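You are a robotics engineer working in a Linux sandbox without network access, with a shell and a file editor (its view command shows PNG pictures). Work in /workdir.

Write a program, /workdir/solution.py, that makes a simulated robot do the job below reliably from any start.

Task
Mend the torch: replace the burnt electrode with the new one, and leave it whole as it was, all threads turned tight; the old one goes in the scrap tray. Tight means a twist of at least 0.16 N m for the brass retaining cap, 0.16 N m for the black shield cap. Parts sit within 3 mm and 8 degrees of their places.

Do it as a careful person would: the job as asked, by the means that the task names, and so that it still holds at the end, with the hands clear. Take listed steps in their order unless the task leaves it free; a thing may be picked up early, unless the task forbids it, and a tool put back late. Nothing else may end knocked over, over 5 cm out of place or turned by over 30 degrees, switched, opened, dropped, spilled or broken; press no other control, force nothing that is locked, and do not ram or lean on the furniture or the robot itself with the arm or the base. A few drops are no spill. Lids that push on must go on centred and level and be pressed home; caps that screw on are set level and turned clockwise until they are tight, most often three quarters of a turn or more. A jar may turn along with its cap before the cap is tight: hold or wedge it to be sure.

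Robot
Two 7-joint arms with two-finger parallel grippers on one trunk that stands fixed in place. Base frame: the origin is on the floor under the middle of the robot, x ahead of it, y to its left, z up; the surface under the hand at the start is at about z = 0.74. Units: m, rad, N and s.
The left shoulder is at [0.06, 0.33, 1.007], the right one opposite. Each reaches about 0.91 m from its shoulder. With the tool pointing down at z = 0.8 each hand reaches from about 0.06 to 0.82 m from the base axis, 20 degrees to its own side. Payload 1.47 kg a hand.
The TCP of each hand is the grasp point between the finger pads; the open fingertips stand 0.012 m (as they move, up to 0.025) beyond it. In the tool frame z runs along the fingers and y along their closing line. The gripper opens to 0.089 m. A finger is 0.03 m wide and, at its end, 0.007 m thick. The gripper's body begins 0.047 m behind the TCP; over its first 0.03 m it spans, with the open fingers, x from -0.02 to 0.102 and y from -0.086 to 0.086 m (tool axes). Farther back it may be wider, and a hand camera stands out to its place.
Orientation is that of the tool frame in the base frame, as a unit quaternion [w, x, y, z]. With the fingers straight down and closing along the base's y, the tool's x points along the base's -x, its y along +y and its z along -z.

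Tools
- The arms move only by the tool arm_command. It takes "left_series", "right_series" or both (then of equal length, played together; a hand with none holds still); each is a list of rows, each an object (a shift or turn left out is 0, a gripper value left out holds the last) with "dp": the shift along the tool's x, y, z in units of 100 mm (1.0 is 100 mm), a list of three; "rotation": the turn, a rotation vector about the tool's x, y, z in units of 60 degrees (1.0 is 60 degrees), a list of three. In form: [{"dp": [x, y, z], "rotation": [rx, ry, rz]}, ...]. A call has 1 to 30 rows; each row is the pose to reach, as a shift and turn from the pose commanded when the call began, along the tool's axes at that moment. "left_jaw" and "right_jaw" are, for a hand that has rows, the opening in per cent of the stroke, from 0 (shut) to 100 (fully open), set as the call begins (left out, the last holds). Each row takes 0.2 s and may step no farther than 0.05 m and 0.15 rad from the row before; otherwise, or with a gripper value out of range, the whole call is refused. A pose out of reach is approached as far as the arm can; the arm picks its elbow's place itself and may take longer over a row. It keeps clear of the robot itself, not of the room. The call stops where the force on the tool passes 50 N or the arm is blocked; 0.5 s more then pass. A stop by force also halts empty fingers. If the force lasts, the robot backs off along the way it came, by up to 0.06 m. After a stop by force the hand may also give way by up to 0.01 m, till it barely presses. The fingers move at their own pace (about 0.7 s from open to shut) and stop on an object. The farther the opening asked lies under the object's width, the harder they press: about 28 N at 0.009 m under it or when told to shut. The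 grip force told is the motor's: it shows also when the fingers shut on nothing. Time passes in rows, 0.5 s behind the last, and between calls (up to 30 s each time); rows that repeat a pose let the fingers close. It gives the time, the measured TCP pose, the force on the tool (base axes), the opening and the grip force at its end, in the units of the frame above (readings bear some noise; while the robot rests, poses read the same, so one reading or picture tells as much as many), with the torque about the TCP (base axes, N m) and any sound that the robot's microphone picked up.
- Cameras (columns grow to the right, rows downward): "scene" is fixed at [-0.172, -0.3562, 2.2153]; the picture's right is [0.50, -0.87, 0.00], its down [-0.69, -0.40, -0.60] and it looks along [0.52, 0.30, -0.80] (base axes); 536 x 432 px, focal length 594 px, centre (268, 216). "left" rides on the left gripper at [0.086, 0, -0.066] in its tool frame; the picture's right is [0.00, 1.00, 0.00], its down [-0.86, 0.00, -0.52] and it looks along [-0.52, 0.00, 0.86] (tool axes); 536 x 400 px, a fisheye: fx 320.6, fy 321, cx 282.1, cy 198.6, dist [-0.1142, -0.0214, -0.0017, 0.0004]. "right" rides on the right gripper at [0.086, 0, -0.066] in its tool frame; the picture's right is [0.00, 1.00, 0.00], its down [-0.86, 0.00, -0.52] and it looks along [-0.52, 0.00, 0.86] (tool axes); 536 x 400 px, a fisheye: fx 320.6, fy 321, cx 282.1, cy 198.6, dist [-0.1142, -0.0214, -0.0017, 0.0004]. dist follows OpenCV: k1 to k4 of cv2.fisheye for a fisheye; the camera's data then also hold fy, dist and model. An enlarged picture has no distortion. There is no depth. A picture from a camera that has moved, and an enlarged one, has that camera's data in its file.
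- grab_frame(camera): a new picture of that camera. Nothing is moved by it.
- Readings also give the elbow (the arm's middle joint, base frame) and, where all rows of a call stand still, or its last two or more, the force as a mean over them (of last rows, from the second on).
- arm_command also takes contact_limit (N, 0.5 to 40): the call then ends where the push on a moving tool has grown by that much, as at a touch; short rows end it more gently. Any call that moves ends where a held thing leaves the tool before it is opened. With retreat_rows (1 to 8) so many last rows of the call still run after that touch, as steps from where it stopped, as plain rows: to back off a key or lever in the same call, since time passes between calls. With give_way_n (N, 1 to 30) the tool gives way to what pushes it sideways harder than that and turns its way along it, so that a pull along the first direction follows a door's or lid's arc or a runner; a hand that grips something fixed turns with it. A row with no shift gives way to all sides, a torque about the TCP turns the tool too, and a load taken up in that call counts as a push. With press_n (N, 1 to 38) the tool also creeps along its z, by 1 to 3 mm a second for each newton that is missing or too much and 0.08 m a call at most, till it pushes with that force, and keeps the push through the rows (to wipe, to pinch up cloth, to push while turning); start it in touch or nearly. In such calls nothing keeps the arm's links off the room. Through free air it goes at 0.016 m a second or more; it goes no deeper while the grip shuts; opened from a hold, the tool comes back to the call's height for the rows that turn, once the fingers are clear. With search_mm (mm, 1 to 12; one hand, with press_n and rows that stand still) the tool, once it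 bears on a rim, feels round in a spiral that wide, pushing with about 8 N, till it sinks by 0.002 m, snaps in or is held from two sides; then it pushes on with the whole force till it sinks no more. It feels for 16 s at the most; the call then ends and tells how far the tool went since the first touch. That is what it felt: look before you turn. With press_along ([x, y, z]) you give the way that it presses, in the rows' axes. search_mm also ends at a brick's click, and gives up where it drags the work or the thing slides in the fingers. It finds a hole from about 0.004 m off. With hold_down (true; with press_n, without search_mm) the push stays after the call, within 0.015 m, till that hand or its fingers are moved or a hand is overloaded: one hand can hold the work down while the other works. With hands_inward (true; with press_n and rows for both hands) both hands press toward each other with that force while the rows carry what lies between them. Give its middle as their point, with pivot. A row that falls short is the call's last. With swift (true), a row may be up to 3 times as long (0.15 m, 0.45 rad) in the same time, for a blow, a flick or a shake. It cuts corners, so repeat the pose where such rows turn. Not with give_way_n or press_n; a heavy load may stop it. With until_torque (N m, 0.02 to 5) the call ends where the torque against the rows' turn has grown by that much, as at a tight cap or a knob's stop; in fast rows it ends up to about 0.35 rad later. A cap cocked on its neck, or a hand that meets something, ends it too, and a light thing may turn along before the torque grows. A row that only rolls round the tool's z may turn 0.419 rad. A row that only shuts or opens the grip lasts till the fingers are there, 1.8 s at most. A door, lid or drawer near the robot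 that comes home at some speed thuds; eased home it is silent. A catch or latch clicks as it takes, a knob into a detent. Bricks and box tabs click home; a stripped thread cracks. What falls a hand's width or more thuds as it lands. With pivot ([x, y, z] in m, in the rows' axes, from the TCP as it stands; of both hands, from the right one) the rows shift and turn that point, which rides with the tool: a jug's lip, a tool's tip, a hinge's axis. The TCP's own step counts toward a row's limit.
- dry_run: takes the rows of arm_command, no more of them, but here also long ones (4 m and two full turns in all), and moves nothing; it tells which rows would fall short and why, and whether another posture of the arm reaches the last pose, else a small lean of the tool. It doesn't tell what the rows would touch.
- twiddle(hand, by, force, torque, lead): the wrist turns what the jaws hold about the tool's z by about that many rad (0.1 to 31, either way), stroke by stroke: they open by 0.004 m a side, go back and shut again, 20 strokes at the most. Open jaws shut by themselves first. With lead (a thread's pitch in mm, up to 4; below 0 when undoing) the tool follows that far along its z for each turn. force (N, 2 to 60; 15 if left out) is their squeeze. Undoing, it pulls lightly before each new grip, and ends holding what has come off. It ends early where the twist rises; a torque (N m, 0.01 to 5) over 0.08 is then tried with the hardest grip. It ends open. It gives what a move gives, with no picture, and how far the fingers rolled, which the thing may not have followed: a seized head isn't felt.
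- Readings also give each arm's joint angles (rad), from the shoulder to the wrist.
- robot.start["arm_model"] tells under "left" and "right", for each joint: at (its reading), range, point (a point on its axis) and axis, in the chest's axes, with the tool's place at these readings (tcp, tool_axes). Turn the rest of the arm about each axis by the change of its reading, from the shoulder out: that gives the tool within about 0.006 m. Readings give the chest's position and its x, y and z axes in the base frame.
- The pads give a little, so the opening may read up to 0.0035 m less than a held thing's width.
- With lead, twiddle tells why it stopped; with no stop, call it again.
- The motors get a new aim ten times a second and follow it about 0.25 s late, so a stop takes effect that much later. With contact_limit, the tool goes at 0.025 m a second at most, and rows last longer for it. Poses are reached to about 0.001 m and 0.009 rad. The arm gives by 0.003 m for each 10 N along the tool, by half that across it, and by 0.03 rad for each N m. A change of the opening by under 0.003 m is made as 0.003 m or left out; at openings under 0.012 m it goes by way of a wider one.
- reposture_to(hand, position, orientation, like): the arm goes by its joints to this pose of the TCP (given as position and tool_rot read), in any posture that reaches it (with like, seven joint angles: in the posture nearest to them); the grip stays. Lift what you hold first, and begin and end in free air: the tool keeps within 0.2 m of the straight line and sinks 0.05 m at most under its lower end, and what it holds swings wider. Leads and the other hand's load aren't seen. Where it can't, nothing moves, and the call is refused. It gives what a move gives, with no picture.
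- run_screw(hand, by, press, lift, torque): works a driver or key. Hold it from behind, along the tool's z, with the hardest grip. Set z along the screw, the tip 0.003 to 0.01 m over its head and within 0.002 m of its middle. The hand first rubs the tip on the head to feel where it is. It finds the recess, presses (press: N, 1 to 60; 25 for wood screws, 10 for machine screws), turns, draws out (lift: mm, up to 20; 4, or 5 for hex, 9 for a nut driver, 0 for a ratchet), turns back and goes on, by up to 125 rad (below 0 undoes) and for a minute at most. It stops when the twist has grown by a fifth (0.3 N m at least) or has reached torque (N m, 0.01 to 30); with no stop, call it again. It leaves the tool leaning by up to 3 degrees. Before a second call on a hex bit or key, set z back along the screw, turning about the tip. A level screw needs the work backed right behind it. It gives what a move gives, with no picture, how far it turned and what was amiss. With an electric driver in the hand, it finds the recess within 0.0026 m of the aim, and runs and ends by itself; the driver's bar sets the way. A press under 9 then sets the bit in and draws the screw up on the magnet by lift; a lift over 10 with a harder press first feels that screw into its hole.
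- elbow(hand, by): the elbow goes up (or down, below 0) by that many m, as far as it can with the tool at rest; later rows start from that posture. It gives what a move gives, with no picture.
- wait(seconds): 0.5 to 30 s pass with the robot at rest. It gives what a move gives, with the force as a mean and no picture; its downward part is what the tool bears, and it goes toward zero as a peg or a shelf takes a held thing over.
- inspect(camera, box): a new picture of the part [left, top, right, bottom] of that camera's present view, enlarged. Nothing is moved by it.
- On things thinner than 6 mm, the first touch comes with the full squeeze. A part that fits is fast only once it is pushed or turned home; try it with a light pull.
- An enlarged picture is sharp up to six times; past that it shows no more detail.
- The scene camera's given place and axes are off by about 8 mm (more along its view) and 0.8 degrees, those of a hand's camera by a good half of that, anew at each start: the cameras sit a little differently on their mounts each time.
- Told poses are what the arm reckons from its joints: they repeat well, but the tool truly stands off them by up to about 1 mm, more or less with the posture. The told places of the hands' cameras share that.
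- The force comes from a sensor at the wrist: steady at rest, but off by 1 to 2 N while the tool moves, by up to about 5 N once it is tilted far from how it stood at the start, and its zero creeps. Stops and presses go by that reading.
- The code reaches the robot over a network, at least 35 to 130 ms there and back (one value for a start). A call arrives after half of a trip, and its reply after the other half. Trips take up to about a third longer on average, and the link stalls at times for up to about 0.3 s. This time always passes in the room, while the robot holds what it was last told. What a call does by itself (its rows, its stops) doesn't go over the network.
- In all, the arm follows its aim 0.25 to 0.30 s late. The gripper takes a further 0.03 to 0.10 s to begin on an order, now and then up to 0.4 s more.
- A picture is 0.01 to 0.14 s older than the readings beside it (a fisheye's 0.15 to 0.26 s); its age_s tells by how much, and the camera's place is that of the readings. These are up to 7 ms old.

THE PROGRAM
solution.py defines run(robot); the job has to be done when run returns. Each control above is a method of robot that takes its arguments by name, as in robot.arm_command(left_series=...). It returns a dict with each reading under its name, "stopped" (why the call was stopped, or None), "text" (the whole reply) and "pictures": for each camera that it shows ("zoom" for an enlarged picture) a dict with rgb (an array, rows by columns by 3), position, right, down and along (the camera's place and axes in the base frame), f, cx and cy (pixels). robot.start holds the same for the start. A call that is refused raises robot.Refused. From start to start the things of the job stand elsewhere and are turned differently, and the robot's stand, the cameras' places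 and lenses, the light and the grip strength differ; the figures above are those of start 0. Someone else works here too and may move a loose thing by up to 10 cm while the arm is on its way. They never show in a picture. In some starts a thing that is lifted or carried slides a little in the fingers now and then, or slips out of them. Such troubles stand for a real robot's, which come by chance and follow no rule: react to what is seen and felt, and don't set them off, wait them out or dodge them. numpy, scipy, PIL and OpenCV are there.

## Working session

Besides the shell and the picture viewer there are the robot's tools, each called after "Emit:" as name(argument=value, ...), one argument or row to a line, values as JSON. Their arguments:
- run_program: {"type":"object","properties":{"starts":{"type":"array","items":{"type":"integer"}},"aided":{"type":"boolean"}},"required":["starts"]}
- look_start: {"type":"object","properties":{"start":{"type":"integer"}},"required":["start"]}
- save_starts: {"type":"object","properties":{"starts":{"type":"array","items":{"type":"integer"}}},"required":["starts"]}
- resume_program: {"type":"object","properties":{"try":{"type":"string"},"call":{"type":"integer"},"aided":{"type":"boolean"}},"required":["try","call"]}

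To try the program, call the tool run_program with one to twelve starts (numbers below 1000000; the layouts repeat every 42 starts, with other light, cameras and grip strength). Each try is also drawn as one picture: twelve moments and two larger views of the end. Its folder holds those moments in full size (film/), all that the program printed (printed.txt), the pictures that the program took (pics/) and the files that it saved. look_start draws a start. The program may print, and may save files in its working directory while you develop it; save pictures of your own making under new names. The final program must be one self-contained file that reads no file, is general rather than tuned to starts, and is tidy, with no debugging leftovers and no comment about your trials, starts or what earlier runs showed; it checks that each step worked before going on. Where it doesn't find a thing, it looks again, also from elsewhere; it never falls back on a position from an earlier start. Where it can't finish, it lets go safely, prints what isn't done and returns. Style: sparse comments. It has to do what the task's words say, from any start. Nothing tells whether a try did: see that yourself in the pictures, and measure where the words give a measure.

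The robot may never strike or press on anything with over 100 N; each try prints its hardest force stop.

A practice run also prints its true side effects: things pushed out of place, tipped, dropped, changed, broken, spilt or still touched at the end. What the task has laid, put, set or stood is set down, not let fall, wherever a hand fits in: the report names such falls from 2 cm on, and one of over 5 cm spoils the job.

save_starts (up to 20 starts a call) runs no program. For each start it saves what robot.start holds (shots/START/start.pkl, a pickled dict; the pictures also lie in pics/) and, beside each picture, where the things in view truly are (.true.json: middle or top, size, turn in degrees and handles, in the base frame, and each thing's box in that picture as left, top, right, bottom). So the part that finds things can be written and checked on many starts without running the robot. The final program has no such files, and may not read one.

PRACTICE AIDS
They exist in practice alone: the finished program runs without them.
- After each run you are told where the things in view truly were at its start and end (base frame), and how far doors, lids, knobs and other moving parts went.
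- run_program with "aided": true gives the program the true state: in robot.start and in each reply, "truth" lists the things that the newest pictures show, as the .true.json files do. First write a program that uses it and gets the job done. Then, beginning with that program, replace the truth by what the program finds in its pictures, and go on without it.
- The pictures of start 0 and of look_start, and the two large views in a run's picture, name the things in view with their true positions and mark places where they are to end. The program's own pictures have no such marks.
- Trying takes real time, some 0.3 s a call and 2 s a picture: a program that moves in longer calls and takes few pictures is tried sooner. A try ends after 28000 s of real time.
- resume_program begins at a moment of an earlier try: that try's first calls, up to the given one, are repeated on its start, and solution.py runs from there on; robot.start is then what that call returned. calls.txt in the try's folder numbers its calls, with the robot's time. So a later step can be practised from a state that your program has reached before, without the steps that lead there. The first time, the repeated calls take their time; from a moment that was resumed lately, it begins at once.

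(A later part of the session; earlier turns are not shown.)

```bash
cd /workdir && cat src/b_vision.py
```

```text
from a_motion import *  # DEV


def box(x, y, z, step=0.006):
    sides = [np.linspace(low, high, int((high - low) / step) + 2) for low, high in (x, y, z)]
    points = np.stack(np.meshgrid(*sides), -1).reshape(-1, 3)
    return points[((points == points.min(0)) | (points == points.max(0))).any(1)]


def finger_points(opening):
    half = opening / 2
    finger = np.vstack([box((-0.015, 0.015), (half, half + 0.008), (0.005, 0.025)),
                        box((-0.015, 0.015), (half, half + 0.016), (-0.02, 0.005)),
                        box((-0.02, 0.02), (half + 0.005, half + 0.035), (-0.05, -0.025))])
    return np.vstack([finger, finger * [1, -1, 1]])


def hand_points(opening):
    """Points on the outside of the fingers, the gripper's body, the camera and the wrist, in tool axes."""
    around = np.arange(32) * np.pi / 16
    wrist = [(0.05 * np.cos(a), 0.055 * np.sin(a), -z) for a in around for z in np.arange(0.075, 0.3, 0.015)]
    return np.vstack([finger_points(opening), wrist,
                      box((-0.02, 0.02), (-0.04 - opening / 2, 0.04 + opening / 2), (-0.077, -0.047)),
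                      box((0.065, 0.104), (-0.02, 0.02), (-0.1, -0.047)),
                      box((-0.065, -0.045), (-0.025, 0.025), (-0.14, -0.09))])


class View:
    """A picture of the hand camera, with the camera's place corrected by mount (shift and turn in tool axes)."""

    def __init__(self, picture, arm, mount):
        self.picture, self.tcp, self.tool = picture, arm.p, arm.R
        self.remount(mount)
        rgb, wide = np.asarray(picture["rgb"], np.float32), "dist" in picture
        self.size = np.array(rgb.shape[1::-1])
        self.clear = np.ones(rgb.shape[:2], np.uint8)
        if wide:
            hand = self.project(arm.p + finger_points(arm.width) @ arm.R.T)
            hand = np.vstack([hand, self.size * [[0.1, 1], [0.95, 1]]])
            cv2.fillConvexPoly(self.clear, cv2.convexHull(hand.astype(np.int32)), 0)
        # Tones are red against green, blue against green, and green, on a log scale.
        logs = np.log(cv2.GaussianBlur(rgb, (0, 0), 0.8 if wide else 2.5) + 4)
        self.tones = logs @ np.float32([[1, 0, 0], [-1, -1, 1], [0, 1, 0]]) * self.clear[..., None]
        # Edges are kept as the cosine and sine of twice their direction, and their power.
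        logs = cv2.GaussianBlur(np.log(rgb + 12), (0, 0), 1.0 if wide else 1.4)
        gx, gy = cv2.Sobel(logs, -1, 1, 0, scale=1 / 8), cv2.Sobel(logs, -1, 0, 1, scale=1 / 8)
        power = (gx * gx + gy * gy).sum(2)
        scale = self.clear / (power + 6 * np.median(power) + 2e-5)
        self.edges = np.dstack([(gx * gx - gy * gy).sum(2) * scale, 2 * (gx * gy).sum(2) * scale, power])

    def remount(self, mount):
        self.mount = mount
        told = np.array([self.picture[name] for name in ("right", "down", "along")])
        self.axes = told @ self.tool @ spin(mount[3:]).T @ self.tool.T
        self.eye = self.picture["position"] + self.tool @ mount[:3]

    def project(self, points):
        picture, local = self.picture, (points - self.eye) @ self.axes.T
        if "dist" in picture:
            radius = np.maximum(np.hypot(local[..., 0], local[..., 1]), 1e-9)
            angle = np.arctan2(radius, local[..., 2])
            scale = np.where(angle < 1.1, angle * np.polyval([*picture["dist"][::-1], 1], angle * angle), 9) / radius
        else:
            scale = 1 / np.maximum(local[..., 2], 1e-3)
        focal = [picture["f"], picture.get("fy", picture["f"])]
        return local[..., :2] * scale[..., None] * focal + [picture["cx"], picture["cy"]]

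    def lines(self, points, tangents):
        """Pixels and picture normals of edge points."""
        pixels = self.project(points)
        along = unit(self.project(points + 2e-4 * tangents) - pixels)
        return pixels, along[..., ::-1] * [1, -1]

    def shows(self, tone, spread):
        return (np.abs(self.tones - tone) < spread).all(2).astype(np.float32)


def sample(image, pixels):
    flat = pixels.reshape(-1, 2).astype(np.float32)
    flat = np.pad(flat, ((0, 1024 - len(flat) % 1024), (0, 0))).reshape(-1, 1024, 2)
    values = cv2.remap(image, flat, None, cv2.INTER_LINEAR).reshape(-1, *image.shape[2:])
    return values[:pixels.size // 2].reshape(*pixels.shape[:-1], *image.shape[2:])


def agreement(field, normals):
    """1 on a clear edge with that normal, -1 on one across it, 0 on plain ground."""
    nx, ny = normals[..., 0], normals[..., 1]
    return field[..., 0] * (nx * nx - ny * ny) + field[..., 1] * 2 * nx * ny


def outline(stack, out, high, spacing):
    """Edges of turned bodies on one axis, seen from (out, 0, high): points, tangents and the body of each."""
    points, tangents, owners = [], [], []
    for owner, profile in enumerate(stack):
        steps = np.diff(profile, axis=0)
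        normals = unit(steps[:, ::-1] * [1, -1])
        for i, (r, z) in enumerate(profile):
            count = 2 * max(int(np.pi * r / spacing), 3)
            angle = (np.arange(count) + 0.5) * 2 * np.pi / count
            faces = normals[max(i - 1, 0):i + 1]
            lit = faces[:, :1] * (out * np.cos(angle) - r) + faces[:, 1:] * (high - z) > 0
            angle = angle[lit.any(0) if len(faces) == 1 or faces[0] @ faces[1] < 0.92 else lit[0] != lit[1]]
            points.append(np.c_[r * np.cos(angle), r * np.sin(angle), 0 * angle + z])
            tangents.append(np.c_[-np.sin(angle), np.cos(angle), 0 * angle])
        for (r, z), step, (nr, nz) in zip(profile, steps, normals):
            cos = (r - nz * (high - z) / nr) / max(out, 1e-6) if nr > 0.1 else 2
            count = round(np.linalg.norm(step) / spacing)
            for sin in np.sqrt(1 - cos * cos) * np.array([-1, 1]) if abs(cos) < 1 and count else ():
                rs, zs = ([r, z] + np.outer((np.arange(count) + 0.5) / count, step)).T
                points.append(np.c_[rs * cos, rs * sin, zs])
                tangents.append(np.tile(unit(np.array([step[0] * cos, step[0] * sin, step[1]])), (count, 1)))
        owners += [owner] * (sum(map(len, points)) - len(owners))
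    points, tangents = np.vstack(points), np.vstack(tangents)
    rays = points + np.geomspace(5e-4, 0.09, 26)[:, None, None] * unit([out, 0, high] - points)
    radius, seen = np.hypot(rays[..., 0], rays[..., 1]), np.ones(len(points), bool)
    for profile in stack:
        seen &= (radius > np.interp(rays[..., 2], profile[:, 1], profile[:, 0], 0, 0) - 2e-4).all(0)
    return points[seen], tangents[seen], np.array(owners)[seen]


def frames(eye, feet, axis):
    """For bodies at feet along axis: their axes as rows, x toward the eye, and the eye's place in them."""
    axis = np.broadcast_to(axis, feet.shape)
    high = ((eye - feet) * axis).sum(-1)
    across = eye - feet - high[..., None] * axis
    x = unit(across)
    return np.stack([x, np.cross(axis, x), axis], -2), np.linalg.norm(across, axis=-1), high


def rank(view, stack, feet, axis, blur, spacing):
    """How well the picture's edges back each of many places."""
    field = cv2.GaussianBlur(view.edges[..., :2], (0, 0), blur)
    frame, out, high = frames(view.eye, feet, axis)
    groups, scores = np.round(np.arctan2(out, high) / 0.1), np.zeros(len(feet))
    for group in np.unique(groups):
        members = np.flatnonzero(groups == group)
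        points, tangents, _ = outline(stack, out[members].mean(), high[members].mean(), spacing)
        for some in np.array_split(members, 1 + len(members) // 2000) if len(points) else ():
            pixels, normals = view.lines(feet[some, None] + points @ frame[some], tangents @ frame[some])
            scores[some] = agreement(sample(field, pixels), normals).mean(1)
    return scores


def snap(view, pixels, normals, width):
    """For each edge point, the way to the picture's edges near it and how well they back it."""
    reach = np.arange(-np.ceil(3 * width) - 1, np.ceil(3 * width) + 2)
    field = sample(view.edges, pixels[:, None] + reach[:, None] * normals[:, None])
    before, here, after = (np.sqrt(field[:, s, 2]) for s in (slice(-2), slice(1, -1), slice(2, None)))
    peak = (here > before) & (here >= after)
    offset = reach[1:-1] + peak * 0.5 * (after - before) / np.maximum(2 * here - before - after, 1e-9)
    weight = peak * np.maximum(agreement(field[:, 1:-1], normals[:, None]), 0) ** 2
    weight = weight * np.exp(-0.5 * (offset / width) ** 2)
    total = weight.sum(1)
    return (weight * offset).sum(1) / (total + 1e-9), np.minimum(total, 1)


def freedom(shifts=(), turns=(), mount=()):
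    """Ways in which a fit may move a body or the camera, each as long as it is likely to go."""
    rows = [np.r_[s, np.zeros(9)] for s in shifts] + [np.r_[np.zeros(3), t, np.zeros(6)] for t in turns]
    return np.array(rows + [np.r_[np.zeros(6), m] for m in mount])


def fit(views, stack, foot, axis, ways, widest):
    """Lay the outline on the pictures' edges. Returns foot, axis and the share of each body's edges found."""
    amount, mount = np.zeros(len(ways)), views[0].mount
    for width in np.repeat([w for w in (40, 30, 20, 12, 8, 5, 3, 2) if w <= widest], 2):
        change = amount @ ways
        at, along = foot + change[:3], spin(change[3:6]) @ axis
        stiffness, pull, found, total = np.eye(len(ways)), -amount, np.zeros(len(stack)), np.zeros(len(stack))
        for view in views:
            view.remount(mount + change[6:])
            frame, out, high = frames(view.eye, at, along)
            points, tangents, owners = outline(stack, out, high, 0.001)
            points = at + points @ frame
            pixels, normals = view.lines(points, tangents @ frame)
            inside = ((pixels > 3) & (pixels < view.size - 4)).all(1)
            gap, weight = snap(view, pixels, normals, width)
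            slope = np.stack([((view.project(points + e) - pixels) * normals).sum(1) for e in 1e-5 * np.eye(3)], 1)
            J = 1e5 * np.c_[slope, np.cross(points - at, slope),
                            -slope @ view.tool, -np.cross(points - view.eye, slope) @ view.tool] @ ways.T
            weighted = J.T * weight * inside / max(width, 3) ** 2
            stiffness, pull = stiffness + weighted @ J, pull + weighted @ gap
            found += np.bincount(owners, weight * inside, len(stack))
            total += np.bincount(owners, 0.5 + 0.5 * inside, len(stack))
        amount = amount + np.linalg.solve(stiffness, pull)
    return at, along, found / np.maximum(total, 20)
```

```bash
cd /workdir && cat src/c_world.py
```

```text
from b_vision import *  # DEV

# Tones against the table's wood, and their spread.
WOOD = (-0.005, -0.01, -0.2), (0.055, 0.12, 0.7)
COPPER = (0.42, -0.45, -0.6), (0.2, 0.3, 0.9)
BURNT = (-0.05, 0.24, -1.25), (0.13, 0.15, 0.95)
BRASS = (0.08, -0.63, -0.25), (0.22, 0.37, 1.1)
STEEL = (-0.04, 0.08, -0.45), (0.12, 0.2, 0.8)
BLACK = (-0.08, 0.18, -1.05), (0.18, 0.24, 0.9)
TIN = (-0.21, 0.25, 0.1), (0.12, 0.2, 1.0)

# Half lengths and height, and the height of the tray's floor.
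PLATE = np.array([0.05, 0.06, 0.008])
TRAY = np.array([0.045, 0.04, 0.025])
TRAY_FLOOR = 0.004


class Part:
    """A turned part, in mm: its profile (radius, height), its foot's height in the torch, and how it is gripped."""

    def __init__(self, name, profile, seat=0, grip=0, width=0, tone=STEEL, droop=0, threaded=False):
        self.name, self.tone, self.droop, self.threaded = name, tone, droop, threaded
        self.profile, self.seat, self.grip, self.width = (np.array(mm) / 1000 for mm in (profile, seat, grip, width))
        self.radius, self.height = self.profile.max(0)
        self.opening = 2 * self.radius + 0.015
        self.foot, self.axis, self.in_torch = None, UP, False

    def middle(self):
        return self.foot + self.axis * self.height / 2

    def extent(self, axis, way):
        """How far the part reaches from its foot along way."""
        cos = np.clip(axis @ way, -1, 1)
        return (self.profile @ [np.sqrt(1 - cos * cos), cos]).max()

    def lying(self, heading):
        return spin(UP * np.radians(heading)) @ spin([0, np.radians(90 + self.droop), 0]) @ UP

    def rests(self):
        return [UP, -UP] + [self.lying(heading) for heading in range(0, 360, 15)]

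    def settle(self, axis):
        """The axis with which it comes to rest when let go like this, and the angle through which it tips."""
        tilt = np.degrees(np.arccos(np.clip(axis[2], -1, 1)))
        if tilt < 0.55 * np.degrees(np.arctan2(self.radius, self.height / 2)):
            return UP, tilt
        return self.lying(bearing(axis)), abs(tilt - 90 - self.droop)

    def footing(self, floors, axis):
        """Its foot when it rests with its middle over points of the floor."""
        return floors + at_height(-axis * self.height / 2, self.extent(axis, -UP))

    def coloured(self, view, wood, feet, axis):
        """The share of its surface that shows its colour, if it were at feet."""
        z = np.linspace(0.12, 0.88, 5) * self.height
        r = 0.8 * np.interp(z, self.profile[:, 1], self.profile[:, 0])
        skin = np.vstack([np.c_[r * np.cos(angle), r * np.sin(angle), z] for angle in (-0.6, 0, 0.6)])
        pixels = view.project(feet[..., None, :] + skin @ frames(view.eye, feet, axis)[0])
        return sample(view.shows(wood + self.tone[0], self.tone[1]), pixels).mean(-1)


def disc(cells):
    side = np.arange(-cells, cells + 1)
    return (np.hypot(side[:, None], side) < cells + 0.3).astype(np.uint8)


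def peaks(scores, places, least):
    """Up to four places of the highest scores, well apart."""
    found = []
    while len(found) < 4 and scores.max(initial=0) > least:
        found.append(places[np.unravel_index(scores.argmax(), scores.shape)])
        scores = scores * (apart(places, found[-1]) > 0.04)
    return found


class Table:
    """The table top round the torch: where bare wood shows, and how high the rest may stand."""

    def __init__(self, torch, views):
        self.cells, self.torch = grid(torch, 0.4, CELL), torch
        self.tray, self.tray_axes = None, None
        tones = np.array([sample(view.tones, view.project(self.cells)) for view in views])
        seen = tones[..., 2] > 0.5
        near = tones[seen & (apart(self.cells, torch) < 0.2)]
        self.wood = np.median(near, 0)
        for _ in range(3):
            self.wood = np.median(near[(np.abs(near - self.wood) < [0.12, 0.2, 0.7]).all(1)], 0)
        votes = (np.abs(tones - self.wood - WOOD[0]) < WOOD[1]).all(-1).sum(0)
        free = (votes >= np.maximum(0.25 * seen.sum(0), 1)).astype(np.uint8)
        _, blobs, stats, _ = cv2.connectedComponentsWithStats(1 - cv2.morphologyEx(free, cv2.MORPH_OPEN, disc(2)))
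        area = stats[blobs, cv2.CC_STAT_AREA] * (blobs > 0)
        self.blocked, self.large = area > 5, area > 2000
        self.wall = self.cells[0, (~self.blocked).sum(0) * CELL > 0.1, 1].max(initial=torch[1] + 0.3)
        self.blocked &= self.outside(torch, np.eye(3), PLATE) > 0.01

    def outside(self, centre, axes, size):
        return (np.abs((self.cells - centre) @ axes)[..., :2] - size[:2]).max(-1)

    def heights(self, parts):
        # Small things are taken to be low, large ones to rise like the leaning cards.
        run = (self.large & (self.cells[..., 0] > self.torch[0] - 0.15)) * CELL
        for i in range(1, len(run)):
            run[i] += run[i - 1] * self.large[i]
        heights = np.clip(2 * run + (self.cells[..., 1] > self.wall), 0.03, 0.3) * self.blocked
        heights[self.outside(self.torch, np.eye(3), PLATE) < 0.001] = PLATE[2]
        if self.tray is not None:
            outside = self.outside(self.tray, self.tray_axes, TRAY)
            heights[outside < 0.002] = TRAY[2] + 0.002
            heights[outside < -0.005] = TRAY_FLOOR
        for part in parts:
            for z in np.linspace(0, part.height, 12):
                r, centre = np.interp(z, part.profile[:, 1], part.profile[:, 0]), part.foot + part.axis * z
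                top = centre[2] + r * np.hypot(*part.axis[:2]) + 0.004 - TABLE
                heights = np.maximum(heights, top * (apart(self.cells, centre) < r + CELL / 2))
        return heights.astype(np.float32)

    def under(self, points):
        """Indices of the cells under the points."""
        cells = np.round((points - self.cells[0, 0])[..., :2] / CELL).astype(int).clip(0, len(self.cells) - 1)
        return cells[..., 0], cells[..., 1]

    def floors(self, points):
        """The points of the table, the torch's plate or the tray's floor under these."""
        heights = self.heights([])[self.under(points)]
        return points * [1, 1, 0] + UP * (TABLE + heights * (heights < 0.01))[..., None]

    def rooms(self, poses, openings, parts):
        """For each pose of the hand, by how many cells (up to 3) it clears things; -1 where it meets them."""
        heights, rooms = self.heights(parts), []
        grown = TABLE + np.dstack([cv2.dilate(heights, disc(cells)) for cells in range(4)])
        hands = {opening: hand_points(opening) for opening in set(openings)}
        for (tcp, yaw, lean), opening in zip(poses, openings):
            points = tcp + hands[opening] @ attitude(yaw, lean).T
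            rooms.append((points[:, 2:] > grown[self.under(points)]).all(0).sum() - 1)
        return np.array(rooms)

    def not_wood(self, view):
        return (1 - view.shows(self.wood + WOOD[0], WOOD[1])) * (view.tones[..., 2] > 1.9)

    def novelties(self, view, part, others):
        """Places where something of the part's size shows on what was bare wood."""
        heights, spots = self.heights(others), self.cells + UP * part.radius
        tops, rays, hidden = cv2.dilate(heights, disc(2)), view.eye - spots, heights > 0
        for z in np.arange(0, 0.13, 0.005):
            hidden |= tops[self.under(spots + rays * z / rays[..., 2:])] > z + part.radius + 0.003
        odd = sample(self.not_wood(view), view.project(spots)) * ~hidden
        return peaks(cv2.GaussianBlur(odd, (0, 0), 1.3 + 0.45 * part.radius / CELL), self.cells, 0.2)

    def bare(self, view, spot, radius):
        around = self.cells[apart(self.cells, spot) < radius]
        return sample(view.shows(self.wood + WOOD[0], WOOD[1]), view.project(around)).mean() > 0.8

    def see_tray(self, view):
        """Look for the tray's rim round a patch of tin. Returns whether it was found."""
        tin = sample(view.shows(self.wood + TIN[0], TIN[1]), view.project(self.cells + UP * TRAY[2] / 2))
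        ring = disc(21) - np.pad(disc(17), 4)
        hemmed = cv2.filter2D(np.float32(self.blocked), -1, ring / ring.sum())
        whole = cv2.erode(sample(view.clear, view.project(self.cells + UP * TRAY[2])), disc(11))
        centres = self.cells[(cv2.blur(tin, (13, 13)) > 0.5) & (hemmed < 0.3) & (whole > 0)
                             & (apart(self.cells, self.torch) > 0.08)]
        if not len(centres):
            return False
        along = np.linspace(-0.75, 0.75, 12)
        ways = [spin(UP * np.pi / 2 * quarter) for quarter in range(4)]
        rim = np.vstack([np.c_[0 * along + 1, along, 0 * along + 1] @ way.T for way in ways]) * (TRAY - [0.001, 0.001, 0])
        tangents = np.repeat([way[:, 1] for way in ways], len(along), 0)
        field, best = cv2.GaussianBlur(view.edges[..., :2], (0, 0), 2), (0, None, None)
        for axes in (spin(UP * np.radians(turn)) for turn in range(0, 180, 5)):
            pixels, normals = view.lines(centres[:, None] + rim @ axes.T, tangents @ axes.T)
            scores = agreement(sample(field, pixels), normals).mean(1)
            if scores.max() > best[0]:
                best = scores.max(), centres[scores.argmax()], axes
        self.score, self.best = best[0], best  # DEV
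        if best[0] > 0.45:
            _, self.tray, self.tray_axes = best
            self.blocked &= self.outside(self.tray, self.tray_axes, TRAY) > 0.014
        return best[0] > 0.45
```

```bash
cd /workdir && cat src/d_job.py; cat src/dev.py; cat inj_drop.py; cat build.py
```

```text
from c_world import *  # DEV

TIGHT = 0.26
LEAN_LIMITS = -28, 58


class Eyes:
    """Keeps track of the torch, the tray and the parts."""

    def __init__(self, robot, arm):
        self.robot, self.arm = robot, arm
        self.mount, self.wide, self.table = np.zeros(6), None, None
        electrode = [(6, 0), (6, 31.8), (4.2, 36), (1.1, 36)]
        self.body = Part("torch", [(33, 8), (33, 28), (24, 28), (24, 52), (20, 52), (20, 61), (19, 62.3), (12.8, 62.3),
                                   (12.8, 73), (12, 74), (9.55, 74), (9.55, 81.2), (6.4, 81.2)])
        self.old = Part("burnt electrode", electrode, 74, 39, 12, BURNT)
        self.new = Part("new electrode", electrode, 74, 39, 12, COPPER)
        self.nozzle = Part("nozzle", [(10, 0), (12.5, 0), (12.5, 16), (9.8, 16), (9.8, 37), (4, 46), (0.7, 46)],
                           74, 44, 19.6, COPPER, droop=7)
        self.brass = Part("brass retaining cap", [(13.9, 0), (16.85, 0), (16.85, 31), (10.2, 31)],
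                          63, 31, 33.7, BRASS, threaded=True)
        self.shield = Part("shield", [(10.3, 0), (16.5, 0), (16.5, 9), (13.2, 9), (13.2, 19), (6.5, 31), (2.4, 31)],
                           94, 27, 33, STEEL, droop=18)
        self.cap = Part("black shield cap", [(20, 0), (24, 0), (24, 34), (22.2, 47), (19, 54), (13.6, 54)],
                        53, 33, 48, BLACK, threaded=True)
        self.built_in = [self.body, self.old, self.nozzle, self.brass, self.shield, self.cap]

    def seat(self, part):
        return self.table.torch + UP * part.seat

    def others(self, part):
        return [other for other in self.built_in + [self.new] if other is not part and other.foot is not None]

    def look(self):
        reply = self.robot.grab_frame(camera="left")
        self.wide = View(reply["pictures"]["left"], self.arm, self.mount)
        PIC(self.arm, self.wide, reply)  # DEV
        return self.wide

    def zoom(self, point, radius):
        lens = self.wide
        point = lens.tcp + lens.tool @ self.arm.R.T @ (point - self.arm.p)
        half = np.clip(radius * lens.picture["f"] / np.linalg.norm(point - lens.eye), 45, 110)
        pixel = np.clip(lens.project(point), 0, lens.size - 1)
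        corners = np.clip([pixel - half, pixel + half], 0, lens.size - 1).astype(int).ravel().tolist()
        reply = self.robot.inspect(camera="left", box=corners)
        view = View(reply["pictures"]["zoom"], self.arm, self.mount)
        PIC(self.arm, view, reply)  # DEV
        return view

    def lookouts(self, *points):
        """Slanting pictures of the points, each from the first side that the arm reaches."""
        for point, yaws in points:
            poses = [(at_height(point - back * attitude(yaw)[:, 0], TABLE + 0.24), yaw, lean)
                     for back, lean in ((0.15, 30), (0.27, 45)) for yaw in yaws]
            rooms = self.table.rooms(poses, [0] * len(poses), []) if self.table else [3] * len(poses)
            if self.arm.set_out([[pose] for pose, room in zip(poses, rooms) if room == 3], jaw=0) is not None:
                yield self.look()

    def both_sides(self, point):
        return self.lookouts((point, (180, 150, 210, 120, 60)), (point, (270, 240, 90, 300, 220, 140)))

    def sweep(self, near):
        """Pictures round a place, and then of all the work area."""
        yield from self.both_sides(near)
        for x, y, yaws in ((-0.1, 0.17, (270, 225)), (-0.22, -0.05, (90, 270)), (-0.1, -0.18, (90, 135)),
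                           (0.12, -0.18, (170, 135)), (0.12, 0.12, (180, 225))):
            yield from self.lookouts((self.table.torch + [x, y, 0], yaws))

    def survey(self):
        arm, views, votes = self.arm, [], 0
        stack = [part.profile + [0, part.seat] for part in (self.body, self.shield, self.cap)]
        ahead = at_height(arm.shoulder + [0.6, -0.15, 0], TABLE)
        feet = grid(ahead, 0.27, 0.005)
        views.append(self.look())
        for view in self.lookouts(*[(ahead + [x, y, 0], (180, 90)) for x, y in ((0, 0), (0.05, -0.15), (-0.15, -0.1))]):
            views.append(view)
            votes = sum(cv2.dilate(rank(view, stack, feet.reshape(-1, 3), UP, 1.5, 0.006).reshape(feet.shape[:2]), disc(1))
                        for view in views)
            torch = feet.reshape(-1, 3)[votes.argmax()]
            SAY("torch", torch, votes.max(), votes[apart(feet, torch) > 0.04].max())  # DEV
            if votes.max() > 1.4 * votes[apart(feet, torch) > 0.04].max():
                break
        else:
            raise Trouble("the torch was not found")
        arm.wall = Table(torch, views).wall
        views += self.lookouts((torch + [0.17, 0.03, 0], (180, 200)), (torch + [0.17, -0.2, 0], (170, 150)),
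                               (torch + [-0.08, -0.2, 0], (90, 135)))
        torch = self.calibrate(torch, stack, views)
        for view in views:
            view.remount(self.mount)
        self.table = Table(torch, views)
        for part in self.built_in:
            part.foot, part.in_torch = self.seat(part), True
        if not any(map(self.table.see_tray, views)):
            self.find_tray(torch)
        self.find(self.new, self.guesses(self.new, views, [UP]) or [torch + [0.1, 0, 0]])
        self.table.blocked &= apart(self.table.cells, self.new.middle()) > 0.022

    def calibrate(self, torch, stack, views):
        """Looking at the torch from all round tells both its axis and how the camera sits on the hand."""
        ways = freedom(np.eye(3)[:2] * 0.005, mount=np.diag([0.003, 0.003, 0.003, 0.004, 0.004, 0.0015]))
        for yaws in ((45, 135, 225, 315), (290, 210, 130, 50), (70, 150, 230, 310)):
            zooms = []
            for far, yaw in zip((0, 1, 0, 1), yaws):
                self.arm.travel((torch + UP * (0.165 + 0.03 * far) + attitude(yaw)[:, 1] * 0.02 * far, yaw, 0), jaw=0.04)
                views.append(self.look())
                zooms.append(self.zoom(torch + UP * 0.07, 0.06))
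            start = torch
            torch, _, found = fit(zooms, stack, torch, UP, ways, 40)
            SAY("calibrated", torch, found, zooms[0].mount)  # DEV
            if found.min() > 0.5:
                self.mount = zooms[0].mount
                return torch
            torch = start
        raise Trouble("the torch could not be measured")

    def match(self, views, part, foot, axis, ways, widest):
        """Fit the part to the pictures. Returns how sure the fit is, its foot and its axis."""
        foot, axis, found = fit(views, [part.profile], foot, axis, ways, widest)
        colour = np.mean([part.coloured(view, self.table.wood, foot, axis) for view in views])
        SAY("  match", part.name, foot, axis, found, colour)  # DEV
        return found[0] * min(1, 0.5 + 1.25 * colour), foot, axis

    def match_height(self, part, foot, axis, heights):
        view = self.zoom(foot + axis * part.height / 2 + UP * np.mean(heights) / 2, part.height / 2 + 0.016)
        feet = foot + np.arange(*heights, 0.0005)[:, None] * UP
        foot = feet[rank(view, [part.profile], feet, axis, 3, 0.002).argmax()]
        return self.match([view], part, foot, axis, freedom(np.diag([0.0004, 0.0004, 0.002])), 5)

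    def match_loose(self, view, part, foot, axis):
        feet = grid(foot, 0.007, 0.0007).reshape(-1, 3)
        foot = feet[rank(view, [part.profile], feet, axis, 3, 0.002).argmax()]
        turns = [] if abs(axis[2]) > 0.9 else [UP * 0.1, np.cross(UP, axis) * 0.03]
        return self.match([view], part, foot, axis, freedom(np.eye(3)[:2] * 0.002, turns), 20 if turns else 5)

    def sight(self, part):
        """Measure a loose part at its known place. Returns whether it is still there, the same way round."""
        view = self.zoom(part.middle(), part.height / 2 + 0.016)
        sure, foot, axis = self.match_loose(view, part, part.foot, part.axis)
        if sure < 0.35:
            return False
        part.foot, part.axis = foot, axis
        if part is not self.old:
            flipped, foot, axis = self.match_loose(view, part, foot + axis * part.height, -axis)
            if flipped > sure + 0.05:
                part.foot, part.axis = foot, axis
                return False
        return True

    def on_torch(self, part):
        """Whether the part stands on the torch; its foot is then measured."""
        sure, foot, _ = self.match_height(part, self.seat(part), UP, (-0.002, 0.03))
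        if sure > 0.33:
            part.foot, part.axis = at_height(self.table.torch, foot[2]), UP
        part.in_torch = sure > 0.33
        return part.in_torch

    def over_torch(self, part, yaw):
        self.arm.travel((at_height(self.table.torch, TRAVEL), yaw, 0), jaw=part.opening)
        return self.on_torch(part)

    def guesses(self, part, views, axes):
        """The places at which the wide pictures look most like the part, also close to other things."""
        table, shown, best = self.table, 0, 0
        floors = table.floors(table.cells)
        for view in views:
            like = view.shows(table.wood + part.tone[0], part.tone[1]) * table.not_wood(view)
            shown += cv2.dilate(sample(like, view.project(floors + UP * part.radius)), disc(2)) > 0.5
        floors = floors[(cv2.erode(table.heights(self.others(part)), disc(4)) < 0.01) & (shown > 1)]
        floors = np.vstack([floors, floors + [CELL / 2, CELL / 2, 0]])
        for axis in axes:
            feet = part.footing(floors, axis)
            scores = [rank(view, [part.profile], feet, axis, 1.2, 0.003) * part.coloured(view, table.wood, feet, axis)
                      for view in views]
            best = np.maximum(best, np.sort(scores, 0)[-2:].mean(0))
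        return peaks(best, floors, 0.08)

    def examine(self, part, place):
        """The best fit of the part near the place, whichever way it rests, from two enlarged pictures."""
        floors = self.table.floors(grid(place, 0.024, 0.002).reshape(-1, 3))
        views = [self.zoom(at_height(place, TABLE + part.radius), part.height / 2 + 0.03) for _ in self.both_sides(place)]
        starts, fits = [], [(0, None, None)]
        for axis in part.rests() if views else ():
            feet = part.footing(floors, axis)
            scores = sum(rank(view, [part.profile], feet, axis, 5, 0.0025) for view in views)
            starts.append((scores.max(), feet[scores.argmax()], axis))
        for _, foot, axis in sorted(starts, key=lambda start: -start[0])[:6]:
            turns = [] if abs(axis[2]) > 0.9 else [UP * 0.1, np.cross(UP, axis) * 0.03]
            fits.append(self.match(views, part, foot, axis, freedom(np.eye(3)[:2] * 0.002, turns), 20))
        return max(fits, key=lambda found: found[0])

    def suspects(self, part, likely):
        yield from (place for place in likely if place[2] < TABLE + 0.06)
        views = []
        for view in self.sweep(likely[0]):
            views.append(view)
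            yield from self.table.novelties(view, part, self.others(part))
        if len(views) > 1:
            yield from self.guesses(part, views, part.rests())

    def find(self, part, likely):
        """Look for a part, first at or round the likely places."""
        SAY("find", part.name, likely)  # DEV
        part.foot, part.in_torch = None, False
        if apart(likely[0], self.table.torch) < 0.04 and self.over_torch(part, 90):
            return
        best, seen = (0, None, None), [self.table.torch]
        for place in self.suspects(part, likely):
            if apart(np.array(seen), place).min() > 0.02:
                seen.append(place)
                best = max(best, self.examine(part, place), key=lambda found: found[0])
                SAY("examined", place, best)  # DEV
                if best[0] > 0.56:
                    break
        else:
            if self.over_torch(part, 180):
                return
        if best[0] < 0.42:
            raise Trouble(f"the {part.name} was not found")
        _, part.foot, part.axis = best
        SAY("found", part.name, part.middle(), part.axis, best[0], len(seen) - 1)  # DEV

    def find_tray(self, near):
        if not any(map(self.table.see_tray, self.sweep(near))):
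            raise Trouble("the scrap tray was not found")


class Job:
    def __init__(self, robot):
        self.robot, self.arm = robot, Arm(robot, "left")
        self.eyes = eyes = Eyes(robot, self.arm)
        self.held_foot, self.held_axis, self.opening, self.origin = None, None, 0.03, None
        self.tried, self.waiting = [], []
        outer = [eyes.cap, eyes.shield, eyes.brass, eyes.nozzle]
        self.steps = ([("take off", part, self.park) for part in outer] + [("scrap", eyes.old, self.scrap)]
                      + [("fit", part, self.fit_on) for part in [eyes.new] + outer[::-1]])

    def mend(self):
        Arm(self.robot, "right").swing_to(-35)
        self.arm.home()
        self.arm.jaw(0)
        self.eyes.survey()
        while self.steps:
            self.handle(*self.steps[0][1:])
            del self.steps[0]
        self.arm.rise()
        self.arm.home()

    def handle(self, part, deliver):
        """Get hold of the part and deliver it, anew after each mishap."""
        for _ in range(14):
            try:
                SAY("HANDLE", part.name, deliver.__name__, part.in_torch)  # DEV
                if (self.take(part) if part.in_torch else self.pick(part)) and deliver(part):
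                    return
            except Dropped as mishap:
                print(f"Looking for it again: {mishap}.")
                self.robot.wait(seconds=2)
                self.eyes.find(part, [self.arm.p])
        raise Trouble(f"the {part.name} could not be put in its place")

    def approach(self, poses, rooms, jaw=None):
        """Go over the first of the poses in reach, with as much room as there is. Returns its index, or None."""
        order = np.argsort(-rooms, kind="stable")[:min((rooms >= 0).sum(), 150)]
        routes = [[(at_height(poses[i][0], TRAVEL), *poses[i][1:]), poses[i]] for i in order]
        taken = self.arm.set_out(routes, jaw)
        SAY("choose", taken, len(order), taken is not None and (poses[order[taken]], rooms[order[taken]]))  # DEV
        return None if taken is None else order[taken]

    def hover(self, pose, jaw=None):
        self.arm.travel((at_height(pose[0], TRAVEL), *pose[1:]), pose, jaw=jaw)

    def stances(self, point):
        """Yaws and leans for a place, the handiest first. Leaning reaches farther, or nearer."""
        outward = 180 + round(bearing(point - self.arm.shoulder), -1)
        return ([(yaw, 0) for yaw in sorted(range(30, 331, 15), key=lambda yaw: abs(yaw - 90))]
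                + [(outward + side, lean) for sides in ((0, -20, 20, -40, 40), (60, -60, 80, -80))
                   for lean in (20, 30, 40, 50, 56, -25) for side in sides])

    @staticmethod
    def grasp(part, foot, axis, yaw, lean, shift=0.0, lift=0.0):
        """The hand's pose for a loose part. For a lying one, yaw counts from its top end."""
        if abs(axis[2]) < 0.9:
            yaw = (yaw + 180 + bearing(axis)) % 360
< truncated lines 286-326 >
...self.ways_to_pick(part), key=lambda way: self.tried.count(way[0])))
        poses = [self.grasp(part, part.foot, part.axis, *stance) for stance in stances]
        rooms = eyes.table.rooms(poses, openings, eyes.others(part))
        best = self.approach(poses, np.minimum(rooms, 3 if upright else 1), part.opening)
        if best is None:
            self.make_room(part)
            return False
        stance, self.opening = stances[best], openings[best]
        self.tried.append(stance)

        def aim():
            return self.grasp(part, part.foot, part.axis, *stance)[:2]

        if eyes.sight(part):
            arm.go(at_height(aim()[0], part.foot[2] + part.extent(part.axis, UP) + 0.042), aim()[1], jaw=self.opening)
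            if eyes.sight(part):
                tcp, yaw = aim()
                arm.go(at_height(tcp, arm.aim_p[2]), yaw)
                if not arm.touch(tcp, 6) and not arm.go(tcp) and eyes.sight(part):
                    arm.go(aim()[0])
                    if self.close_on(part, self.opening != part.opening):
                        return True
        eyes.find(part, [part.middle()])
        return False

    def make_room(self, part):
        """Move the nearest loose part out of the way."""
        near = [other for other in self.eyes.others(part) if apart(other.middle(), part.middle()) < 0.1
                and not other.in_torch and other is not self.eyes.old and other not in self.waiting]
        if not near:
            raise Trouble(f"the hand cannot get at the {part.name}")
        self.waiting.append(part)
        self.handle(min(near, key=lambda other: apart(other.middle(), part.middle())), self.park)
        self.waiting.pop()

    def take(self, part):
        """Take the uppermost part off the torch."""
        arm, eyes = self.arm, self.eyes
        yaw, self.opening = 20 if part.threaded else 90, part.opening
        self.hover((eyes.seat(part) + UP * part.grip, yaw, 0), part.opening)
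        if eyes.on_torch(part):
            if part.foot[2] < eyes.seat(part)[2] + 0.002:
                part.foot = eyes.seat(part)
            tcp = part.foot + UP * part.grip
            if not arm.touch(tcp, 6) and not arm.go(tcp) and self.close_on(part):
                if part.threaded:
                    self.unscrew(part, tcp)
                return True
        eyes.find(part, [eyes.table.torch])
        return False

    def unscrew(self, part, tcp):
        arm, rise = self.arm, 0.00125
        for _ in range(10):
            if not arm.touch(tcp + UP * 0.005, 5):
                return
            arm.go(tcp)
            arm.roll(300, rise)
            tcp = tcp + UP * rise
            arm.let_go(part.opening)
            arm.roll(-300)
            arm.go(tcp, 20, 0)
            arm.jaw(0)
            arm.load = part
        arm.let_go(part.opening)
        raise Trouble(f"the {part.name} does not come off")

    def foot_now(self):
        return self.arm.p + self.arm.R @ self.held_foot

    def reached(self, part, foot, slack):
        """Whether the held part is down at foot. If it seems not, it may have slid in the fingers."""
        arm = self.arm
        if self.foot_now()[2] > foot[2] + slack:
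            sure, seen, _ = self.eyes.match_height(part, self.foot_now(), arm.R @ self.held_axis, (-0.02, 0.003))
            if sure > 0.25:
                self.held_foot = arm.R.T @ (at_height(self.foot_now(), seen[2]) - arm.p)
        SAY("gap", part.name, self.foot_now()[2] - foot[2], arm.force)  # DEV
        return self.foot_now()[2] < foot[2] + slack

    def lower(self, part, foot, slack):
        """Let the held part down until it bears. Returns whether it got to foot."""
        tcp = foot - self.arm.aim_R @ self.held_foot
        return any(self.arm.touch(tcp - UP * 0.015, limit) and self.reached(part, foot, slack) for limit in (4, 7))

    def resting(self, part, floor, yaw, lean):
        """The hand's pose that rests the held part's middle over a point of the floor."""
        R = attitude(yaw, lean)
        return part.footing(floor, R @ self.held_axis) - R @ self.held_foot, yaw, lean

    def set_down(self, part, floor):
        """Set the held part down on the point that the hand stands over, and see how it came to rest."""
        arm, axis = self.arm, self.arm.aim_R @ self.held_axis
        foot = part.footing(floor, axis)
        arm.go(foot - arm.aim_R @ self.held_foot + UP * 0.03)
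        if not self.lower(part, foot, 0.006):
            return False
        part.axis = part.settle(axis)[0]
        part.foot = part.footing(floor, part.axis)
        arm.let_go(self.opening)
        arm.go(at_height(arm.aim_p, floor[2] + part.height + 0.045), step=0.03)
        if not self.eyes.sight(part):
            self.eyes.find(part, [floor])
        return True

    def clear_spots(self, part):
        eyes, table = self.eyes, self.eyes.table
        space = cv2.distanceTransform(np.uint8(table.heights(eyes.others(part)) == 0), cv2.DIST_L2, 5) * CELL
        good = (space > part.radius + 0.035) & (table.cells[..., 1] < self.arm.wall - 0.2)
        if part is not eyes.new and not eyes.new.in_torch:
            good &= apart(table.cells, eyes.new.foot) > 0.09
        spots = table.cells[::4, ::4][good[::4, ::4]]
        return spots[np.argsort(apart(spots, table.torch + [-0.11, 0.02, 0]))[:200]]

    def park(self, part):
        """Put the held part on a clear spot: upright if the hand can lean that far, else on its side."""
        eyes, table = self.eyes, self.eyes.table

        def awkwardness(lean):
            axis, tipping = part.settle(attitude(0, lean) @ self.held_axis)
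            return axis[2] < 0.9, tipping + 0.01 * abs(lean)

        lean = min(range(LEAN_LIMITS[0], LEAN_LIMITS[1] + 1), key=awkwardness)
        on_side = awkwardness(lean)[0]
        for _ in range(4):
            spots, others = self.clear_spots(part), eyes.others(part)
            if lean == 0 and not on_side:
                ways = [(spot, yaw) for yaw in (90, 180, 270) for spot in spots[:70]]
            else:
                ways = [(spot, yaw) for spot in spots for yaw in (180, 210, 150, 240, 120, 270, 90)]
            poses = [self.resting(part, spot, yaw, lean) for spot, yaw in ways]
            rooms = table.rooms(poses, [self.opening] * len(ways), others)
            if on_side:
                rooms = np.minimum(rooms, self.rooms_to_raise(part, ways, lean))
            best = self.approach(poses, rooms)
            if best is None:
                break
            spot = ways[best][0]
            if (lean > 15 or table.bare(eyes.look(), spot, part.radius + 0.012)) and self.set_down(part, spot):
                return True
            table.blocked |= apart(table.cells, spot) < 0.02
        raise Trouble(f"no clear spot was found for the {part.name}")

    def rooms_to_raise(self, part, ways, lean):
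        """For each way of laying the held part down, the room for the grasp that then stands it up."""
        axes = [part.settle(attitude(yaw, lean) @ self.held_axis)[0] for _, yaw in ways]
        poses = [self.grasp(part, part.footing(spot, axis), axis, 0, LEAN_LIMITS[0]) for (spot, _), axis in zip(ways, axes)]
        handy = [55 < yaw < 215 and 0.4 < apart(tcp + 0.13 * attitude(yaw)[:, 0], self.arm.shoulder) < 0.66
                 for tcp, yaw, _ in poses]
        return np.where(handy, self.eyes.table.rooms(poses, [part.opening] * len(ways), self.eyes.others(part)), -1)

    def scrap(self, part):
        eyes, table = self.eyes, self.eyes.table
        for _ in range(6):
            tray = table.tray
            poses = [self.resting(part, tray + UP * TRAY_FLOOR, *stance) for stance in self.stances(tray)]
            best = self.approach(poses, table.rooms(poses, [self.opening] * len(poses), eyes.others(part)))
            if best is None:
                break
            if not table.see_tray(eyes.look()):
                eyes.find_tray(tray)
                self.hover(poses[best])
            if apart(table.tray, tray) < 0.007 and self.set_down(part, tray + UP * TRAY_FLOOR):
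                self.arm.rise()
                if not table.see_tray(eyes.look()):
                    eyes.find_tray(tray)
                SAY("tray", table.tray, part.foot)  # DEV
                return apart(part.middle(), table.tray) < 0.035
        raise Trouble("the scrap tray could not be reached")

    def fit_on(self, part):
        arm, eyes = self.arm, self.eyes
        seat, slack = eyes.seat(part), 0.011 if part.threaded else 0.003
        if self.held_axis[2] < -0.999:
            self.hover((seat - attitude(90) @ self.held_foot, 90, 0))
            if self.lower(part, seat, slack) or self.feel_in(part, seat, slack):
                height = self.foot_now()[2]
                arm.let_go(part.opening)
                if part.threaded and not self.screw(part, at_height(seat, height)):
                    part.in_torch = True
                    return False
                return self.seated(part)
        self.park(part)
        return False

    def feel_in(self, part, seat, slack):
        self.arm.send([(np.zeros(3), np.zeros(3))] * 2, press_n=8, search_mm=5)
        return self.reached(part, seat, slack)

    def seated(self, part):
        """Look from above whether the part is home in the torch."""
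        eyes = self.eyes
        for yaw in (90, 180):
            if eyes.over_torch(part, yaw) and part.foot[2] < eyes.seat(part)[2] + 0.002:
                return True
        if not part.in_torch:
            eyes.find(part, [eyes.table.torch])
        return False

    def screw(self, part, foot):
        """Run the cap down its thread and, once it is seen to be home, tighten it."""
        arm, seat = self.arm, self.eyes.seat(part)
        tcp = foot + UP * part.grip
        for _ in range(9):
            arm.roll(320 - arm.aim()[1])
            arm.go(tcp, 320, 0)
            arm.jaw(0)
            stop = arm.roll(-300, step=15, press_n=4, until_torque=0.12)
            arm.jaw(part.opening)
            tcp = at_height(seat, max(arm.p[2], seat[2] + part.grip))
            if stop:
                break
        arm.roll(150 - arm.aim()[1])
        arm.go(seat + UP * part.grip, 150, 0)
        if not self.eyes.on_torch(part) or part.foot[2] > seat[2] + 0.002:
            return False
        idle = arm.torque[2]
        arm.jaw(0)
        for _ in range(40):
            arm.roll(-2)
            if arm.torque[2] - idle > TIGHT:
                break
        twist = arm.torque[2] - idle
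        arm.jaw(part.opening)
        print(f"The {part.name} is turned to {twist:.2f} N m.")
        return twist > TIGHT

    def give_up(self, trouble):
        print(f"Stopped: {trouble}. Not done: {', '.join(f'{verb} the {part.name}' for verb, part, _ in self.steps)}.")
        arm = self.arm
        for way_out in (lambda: arm.load and self.park(arm.load), lambda: arm.load and self.hover(self.origin),
                        lambda: arm.load and arm.touch(at_height(arm.aim_p, TABLE), 4),
                        lambda: arm.let_go(self.opening), arm.rise):
            try:
                way_out()
            except (Trouble, self.robot.Refused) as error:
                print(f"While letting go: {error}.")


def run(robot):
    job = Job(robot)
    WATCH(job)  # DEV
    try:
        job.mend()
        print("The torch is mended.")
    except (Trouble, robot.Refused) as trouble:
        job.give_up(trouble)
    except Exception:  # DEV
        import traceback; traceback.print_exc(file=sys.stdout)  # DEV
    SAVE()  # DEV
import pickle,sys
import numpy as np
np.set_printoptions(precision=4, suppress=True, linewidth=200)
REC=dict(log=[],pics=[],say=[])
def LOG(s,r,kw):
    text=[l for l in r['text'].split('\n') if not l.startswith(('left','right','chest','t:','stopped'))]
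    REC['log'].append(dict(t=r['t'],p=s.p,R=s.R,w=s.width,F=s.force,T=s.torque,stop=r['stopped'],held=s.load and s.load.name,q=s.q,elbow=r[s.side+'_elbow'],aim=s.aim_p,kw=kw,text=text))
    x=[t for t in text if 'heard' in t or 'leant' in t]
    if x: SAY('SOUND',x,s.p)
def PIC(arm,view,r):
    REC['pics'].append(dict(truth={x['name']:x for x in r.get('truth',[])},pic=view.picture,p=arm.p,R=arm.R,w=arm.width,mount=view.mount,n=len(REC['log'])))
def SAY(*a):
    line='[c%d p%d] '%(len(REC['log']),len(REC['pics'])-1)+' '.join('%.4g'%x if isinstance(x,float) else str(x) for x in a)
    REC['say'].append(line)
    if a[0]=='bad width' or 'leant' in line: print(line)
def WATCH(job): REC['job']=job
def SAVE():
    job=REC.pop('job'); t=job.eyes.table
    if t is not None: REC['table']=dict(t.__dict__)
    pickle.dump(REC,open('data.pkl','wb')); open('say.txt','w').write('\n'.join(REC['say'])+'\n')
    print('t',REC['log'][-1]['t'],'calls',len(REC['log']),'pics',len(REC['pics']),'reposes',sum('like' in l['kw'] for l in REC['log']))

# fault injection: let each part fall once, somewhere on a carry
_go=Arm.go; _S=dict(seen=set(),rng=None,truth={})
_PIC=PIC
def PIC(arm,view,r):
    _PIC(arm,view,r); _S['truth'].update(REC['pics'][-1]['truth'])
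_SAY=SAY
def SAY(*a):
    _SAY(*a)
    if a[0]=='found' and _S['seen']:
        t=_S['truth'].get({'shield':'torch shield','nozzle':'copper nozzle'}.get(a[1],a[1])); T=REC['job'].eyes.table.torch
        if t: print('  found',a[1][:6],((a[2]-T)*1e3).astype(int),'tilt %.0f/%d'%(np.degrees(np.arccos(a[3][2])),t.get('tilt',0)),'err %.0f'%(1e3*np.linalg.norm(a[2]-t['centre'])),'%.2f'%a[4],a[5])
def _inj(self,p,yaw=None,lean=None,jaw=None,step=None,**o):
    part=self.load
    if part and part.name not in _S['seen'] and not o and np.linalg.norm(p-self.aim_p)>.045:
        rng=_S['rng']=_S['rng'] or np.random.default_rng(int(abs(REC['job'].eyes.mount[0])*1e7))
        if rng.random()<(.4 if part.name[-4:]=='rode' else .22):
            _S['seen'].add(part.name); f=rng.uniform(.1,.9); _,y0,l0=self.aim()
            y1,l1=y0 if yaw is None else yaw,l0 if lean is None else lean
            _go(self,self.aim_p+f*(p-self.aim_p),y0+f*(y1-y0),l0+f*(l1-l0)); self.load=None
            print('DROP',part.name[:6],((self.p-REC['job'].eyes.table.torch)*1e3).astype(int))
            if p[2]<self.aim_p[2]-.01: self.jaw(self.width+.012)
            else: _go(self,p,y1,l1,jaw=self.width+.012,step=.02)
            _go(self,at_height(self.aim_p,max(self.aim_p[2],TRAVEL)))
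            self.jaw(0); raise Dropped('x')
    return _go(self,p,yaw,lean,jaw,step,**o)
Arm.go=_inj
import sys,re
mode=sys.argv[1]
src=''.join(open(f'/workdir/src/{n}.py').read() for n in('a_motion','b_vision','c_world','d_job'))
lines=[l for l in src.split('\n') if not re.match(r'from \w+ import \*  # DEV',l)]
if mode=='final':
    out='\n'.join(l for l in lines if not l.endswith('# DEV'))
else:
    out=open('/workdir/src/dev.py').read()+'\n'.join(lines)+''.join(open(f).read() for f in sys.argv[2:])
open('/workdir/solution.py','w').write(out); compile(out,'solution.py','exec'); print(len(out.split('\n')),'lines')
```

```bash
cd /workdir && sed -n 280,330p src/d_job.py; python build.py dev inj_drop.py; ls runs | tail -20; cat showlog.py ql.py sp.py
```

```text
    @staticmethod
    def grasp(part, foot, axis, yaw, lean, shift=0.0, lift=0.0):
        """The hand's pose for a loose part. For a lying one, yaw counts from its top end."""
        if abs(axis[2]) < 0.9:
            yaw = (yaw + 180 + bearing(axis)) % 360
        lowest = 0.0015 + 0.025 * np.cos(np.radians(lean)) + 0.015 * abs(np.sin(np.radians(lean)))
        if axis[2] > 0.9:
            return foot + UP * max(part.grip, lowest), yaw, lean
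        side = attitude(yaw)[:, 0]
        if lean == LEAN_LIMITS[0]:
            # To be stood up by leaning over, the part has to reach beyond the fingers.
            tcp = foot + side * (0.028 - part.extent(axis, -side))
        else:
            tcp = foot + axis * part.height / 2 + side * (shift - 0.025 * np.sin(np.radians(lean)))
        return at_height(tcp, foot[2] - part.extent(axis, -UP) + lowest + lift), yaw, lean

    def close_on(self, part, endwise=False):
        """Shut the fingers on the part. Returns whether they hold it."""
        arm = self.arm
        arm.jaw(0)
        width = part.height if endwise else part.width
        if not width - 0.005 < arm.width < (width + 0.003 if part.axis[2] > 0.9 else self.opening - 0.008):
            SAY("bad width", arm.width)  # DEV
            arm.jaw(self.opening)
            return False
        # The pads centre the part and square it to themselves.
        self.held_axis = unit(arm.R.T @ part.axis * ([0, 1, 0] if endwise else [1, 0, 1]))
        self.held_foot = arm.R.T @ (part.middle() - arm.p) * [1, 0, 1] - self.held_axis * part.height / 2
        arm.load, part.in_torch, self.tried, self.origin = part, False, [], arm.aim()
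        return True

    def ways_to_pick(self, part):
        """Stances for a loose part, first those from which it can be stood up, and the opening for each."""
        if part.axis[2] > 0.9:
            return [(stance, part.opening) for stance in self.stances(part.foot)]
        if part.axis[2] < -0.9:
            return [((yaw, lean or LEAN_LIMITS[0]), part.opening) for yaw, lean in self.stances(part.foot)]
        ways = [] if part is self.eyes.old else [((0, LEAN_LIMITS[0]), part.opening)]
        return ways + [((yaw, lean, shift, lift), part.height + 0.018 if yaw % 180 else part.opening)
                       for lift in ((0, 0.008) if part.radius > 0.012 else (0,)) for shift in (0, 0.011, -0.011)
                       for lean in (0, 25, -25, 45) for yaw in (0, 180, 90, 270)]

    def pick(self, part):
        """Pick up a loose part, looking at it again at each stage of the way down."""
        arm, eyes, upright = self.arm, self.eyes, part.axis[2] > 0.9
        stances, openings = zip(*sorted(self.ways_to_pick(part), key=lambda way: self.tried.count(way[0])))
        poses = [self.grasp(part, part.foot, part.axis, *stance) for stance in stances]
        rooms = eyes.table.rooms(poses, openings, eyes.others(part))
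        best = self.approach(poses, np.minimum(rooms, 3 if upright else 1), part.opening)
        if best is None:
1241 lines
026_start189
026_start190
026_start192
026_start198
026_start200
026_start206
027_start42
027_start43
027_start44
027_start45
027_start47
027_start54
027_start55
027_start56
028_start42
028_start44
028_start47
028_start55
028_start56
028_start60
import pickle,sys,numpy as np
np.set_printoptions(precision=4, suppress=True, linewidth=220)
D=pickle.load(open(f'runs/{sys.argv[1]}/data.pkl','rb'))
a,b=int(sys.argv[2]),int(sys.argv[3])
for i,l in enumerate(D['log']):
    if not a<=i<b: continue
    R=l['R']; yaw=np.degrees(np.arctan2(-R[0,1],R[1,1]))%360
    if len(sys.argv)>4 and not(l['stop'] or any('heard' in t or 'leant' in t for t in l['text'])): continue
    print(i,l['t'],l['p'],'y%.0f'%yaw,'w',l['w'],'F',l['F'],'el %.2f'%l['elbow'][1],l['held'],(l['stop'] or '')[:70].replace('stopped in row ','').replace('(left hand): ',''),[t for t in l['text'] if 'heard' in t or 'leant' in t] or '')
from dw import *
r,a,b=sys.argv[1],int(sys.argv[2]),int(sys.argv[3]); D=L(r); print(r,'wall',round(D['table']['wall'],3))
for i in range(a,min(b,len(D['log']))):
    l=D['log'][i]; R=l['R']; print(i,l['t'],l['p'],'y%.0f l%.0f'%(np.degrees(np.arctan2(-R[0,1],R[1,1]))%360,np.degrees(np.arctan2(R[2,0],-R[2,2]))),l['q'].round(2),np.array(l['elbow']).round(2),'REPOSE' if 'like' in l['kw'] else '',l['w'],(l['stop'] or '')[15:50])
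from dw import *
r=sys.argv[1]; D=L(r); ids=[int(x) for x in sys.argv[2:]]
ims=[((D['pics'][i]['pic']['rgb'][:,:,::-1]/255.)**.75*255).astype(np.uint8) for i in ids]
mont(ims,min(4,len(ims)),'/workdir/v/a.png',labels=ids,scale=1 if len(ims)<=6 else .75)
for i in ids: p=D['pics'][i]; print(i,p['n'],p['p'],'yaw %.0f'%(np.degrees(np.arctan2(-p['R'][0,1],p['R'][1,1]))%360),p['w'])
```

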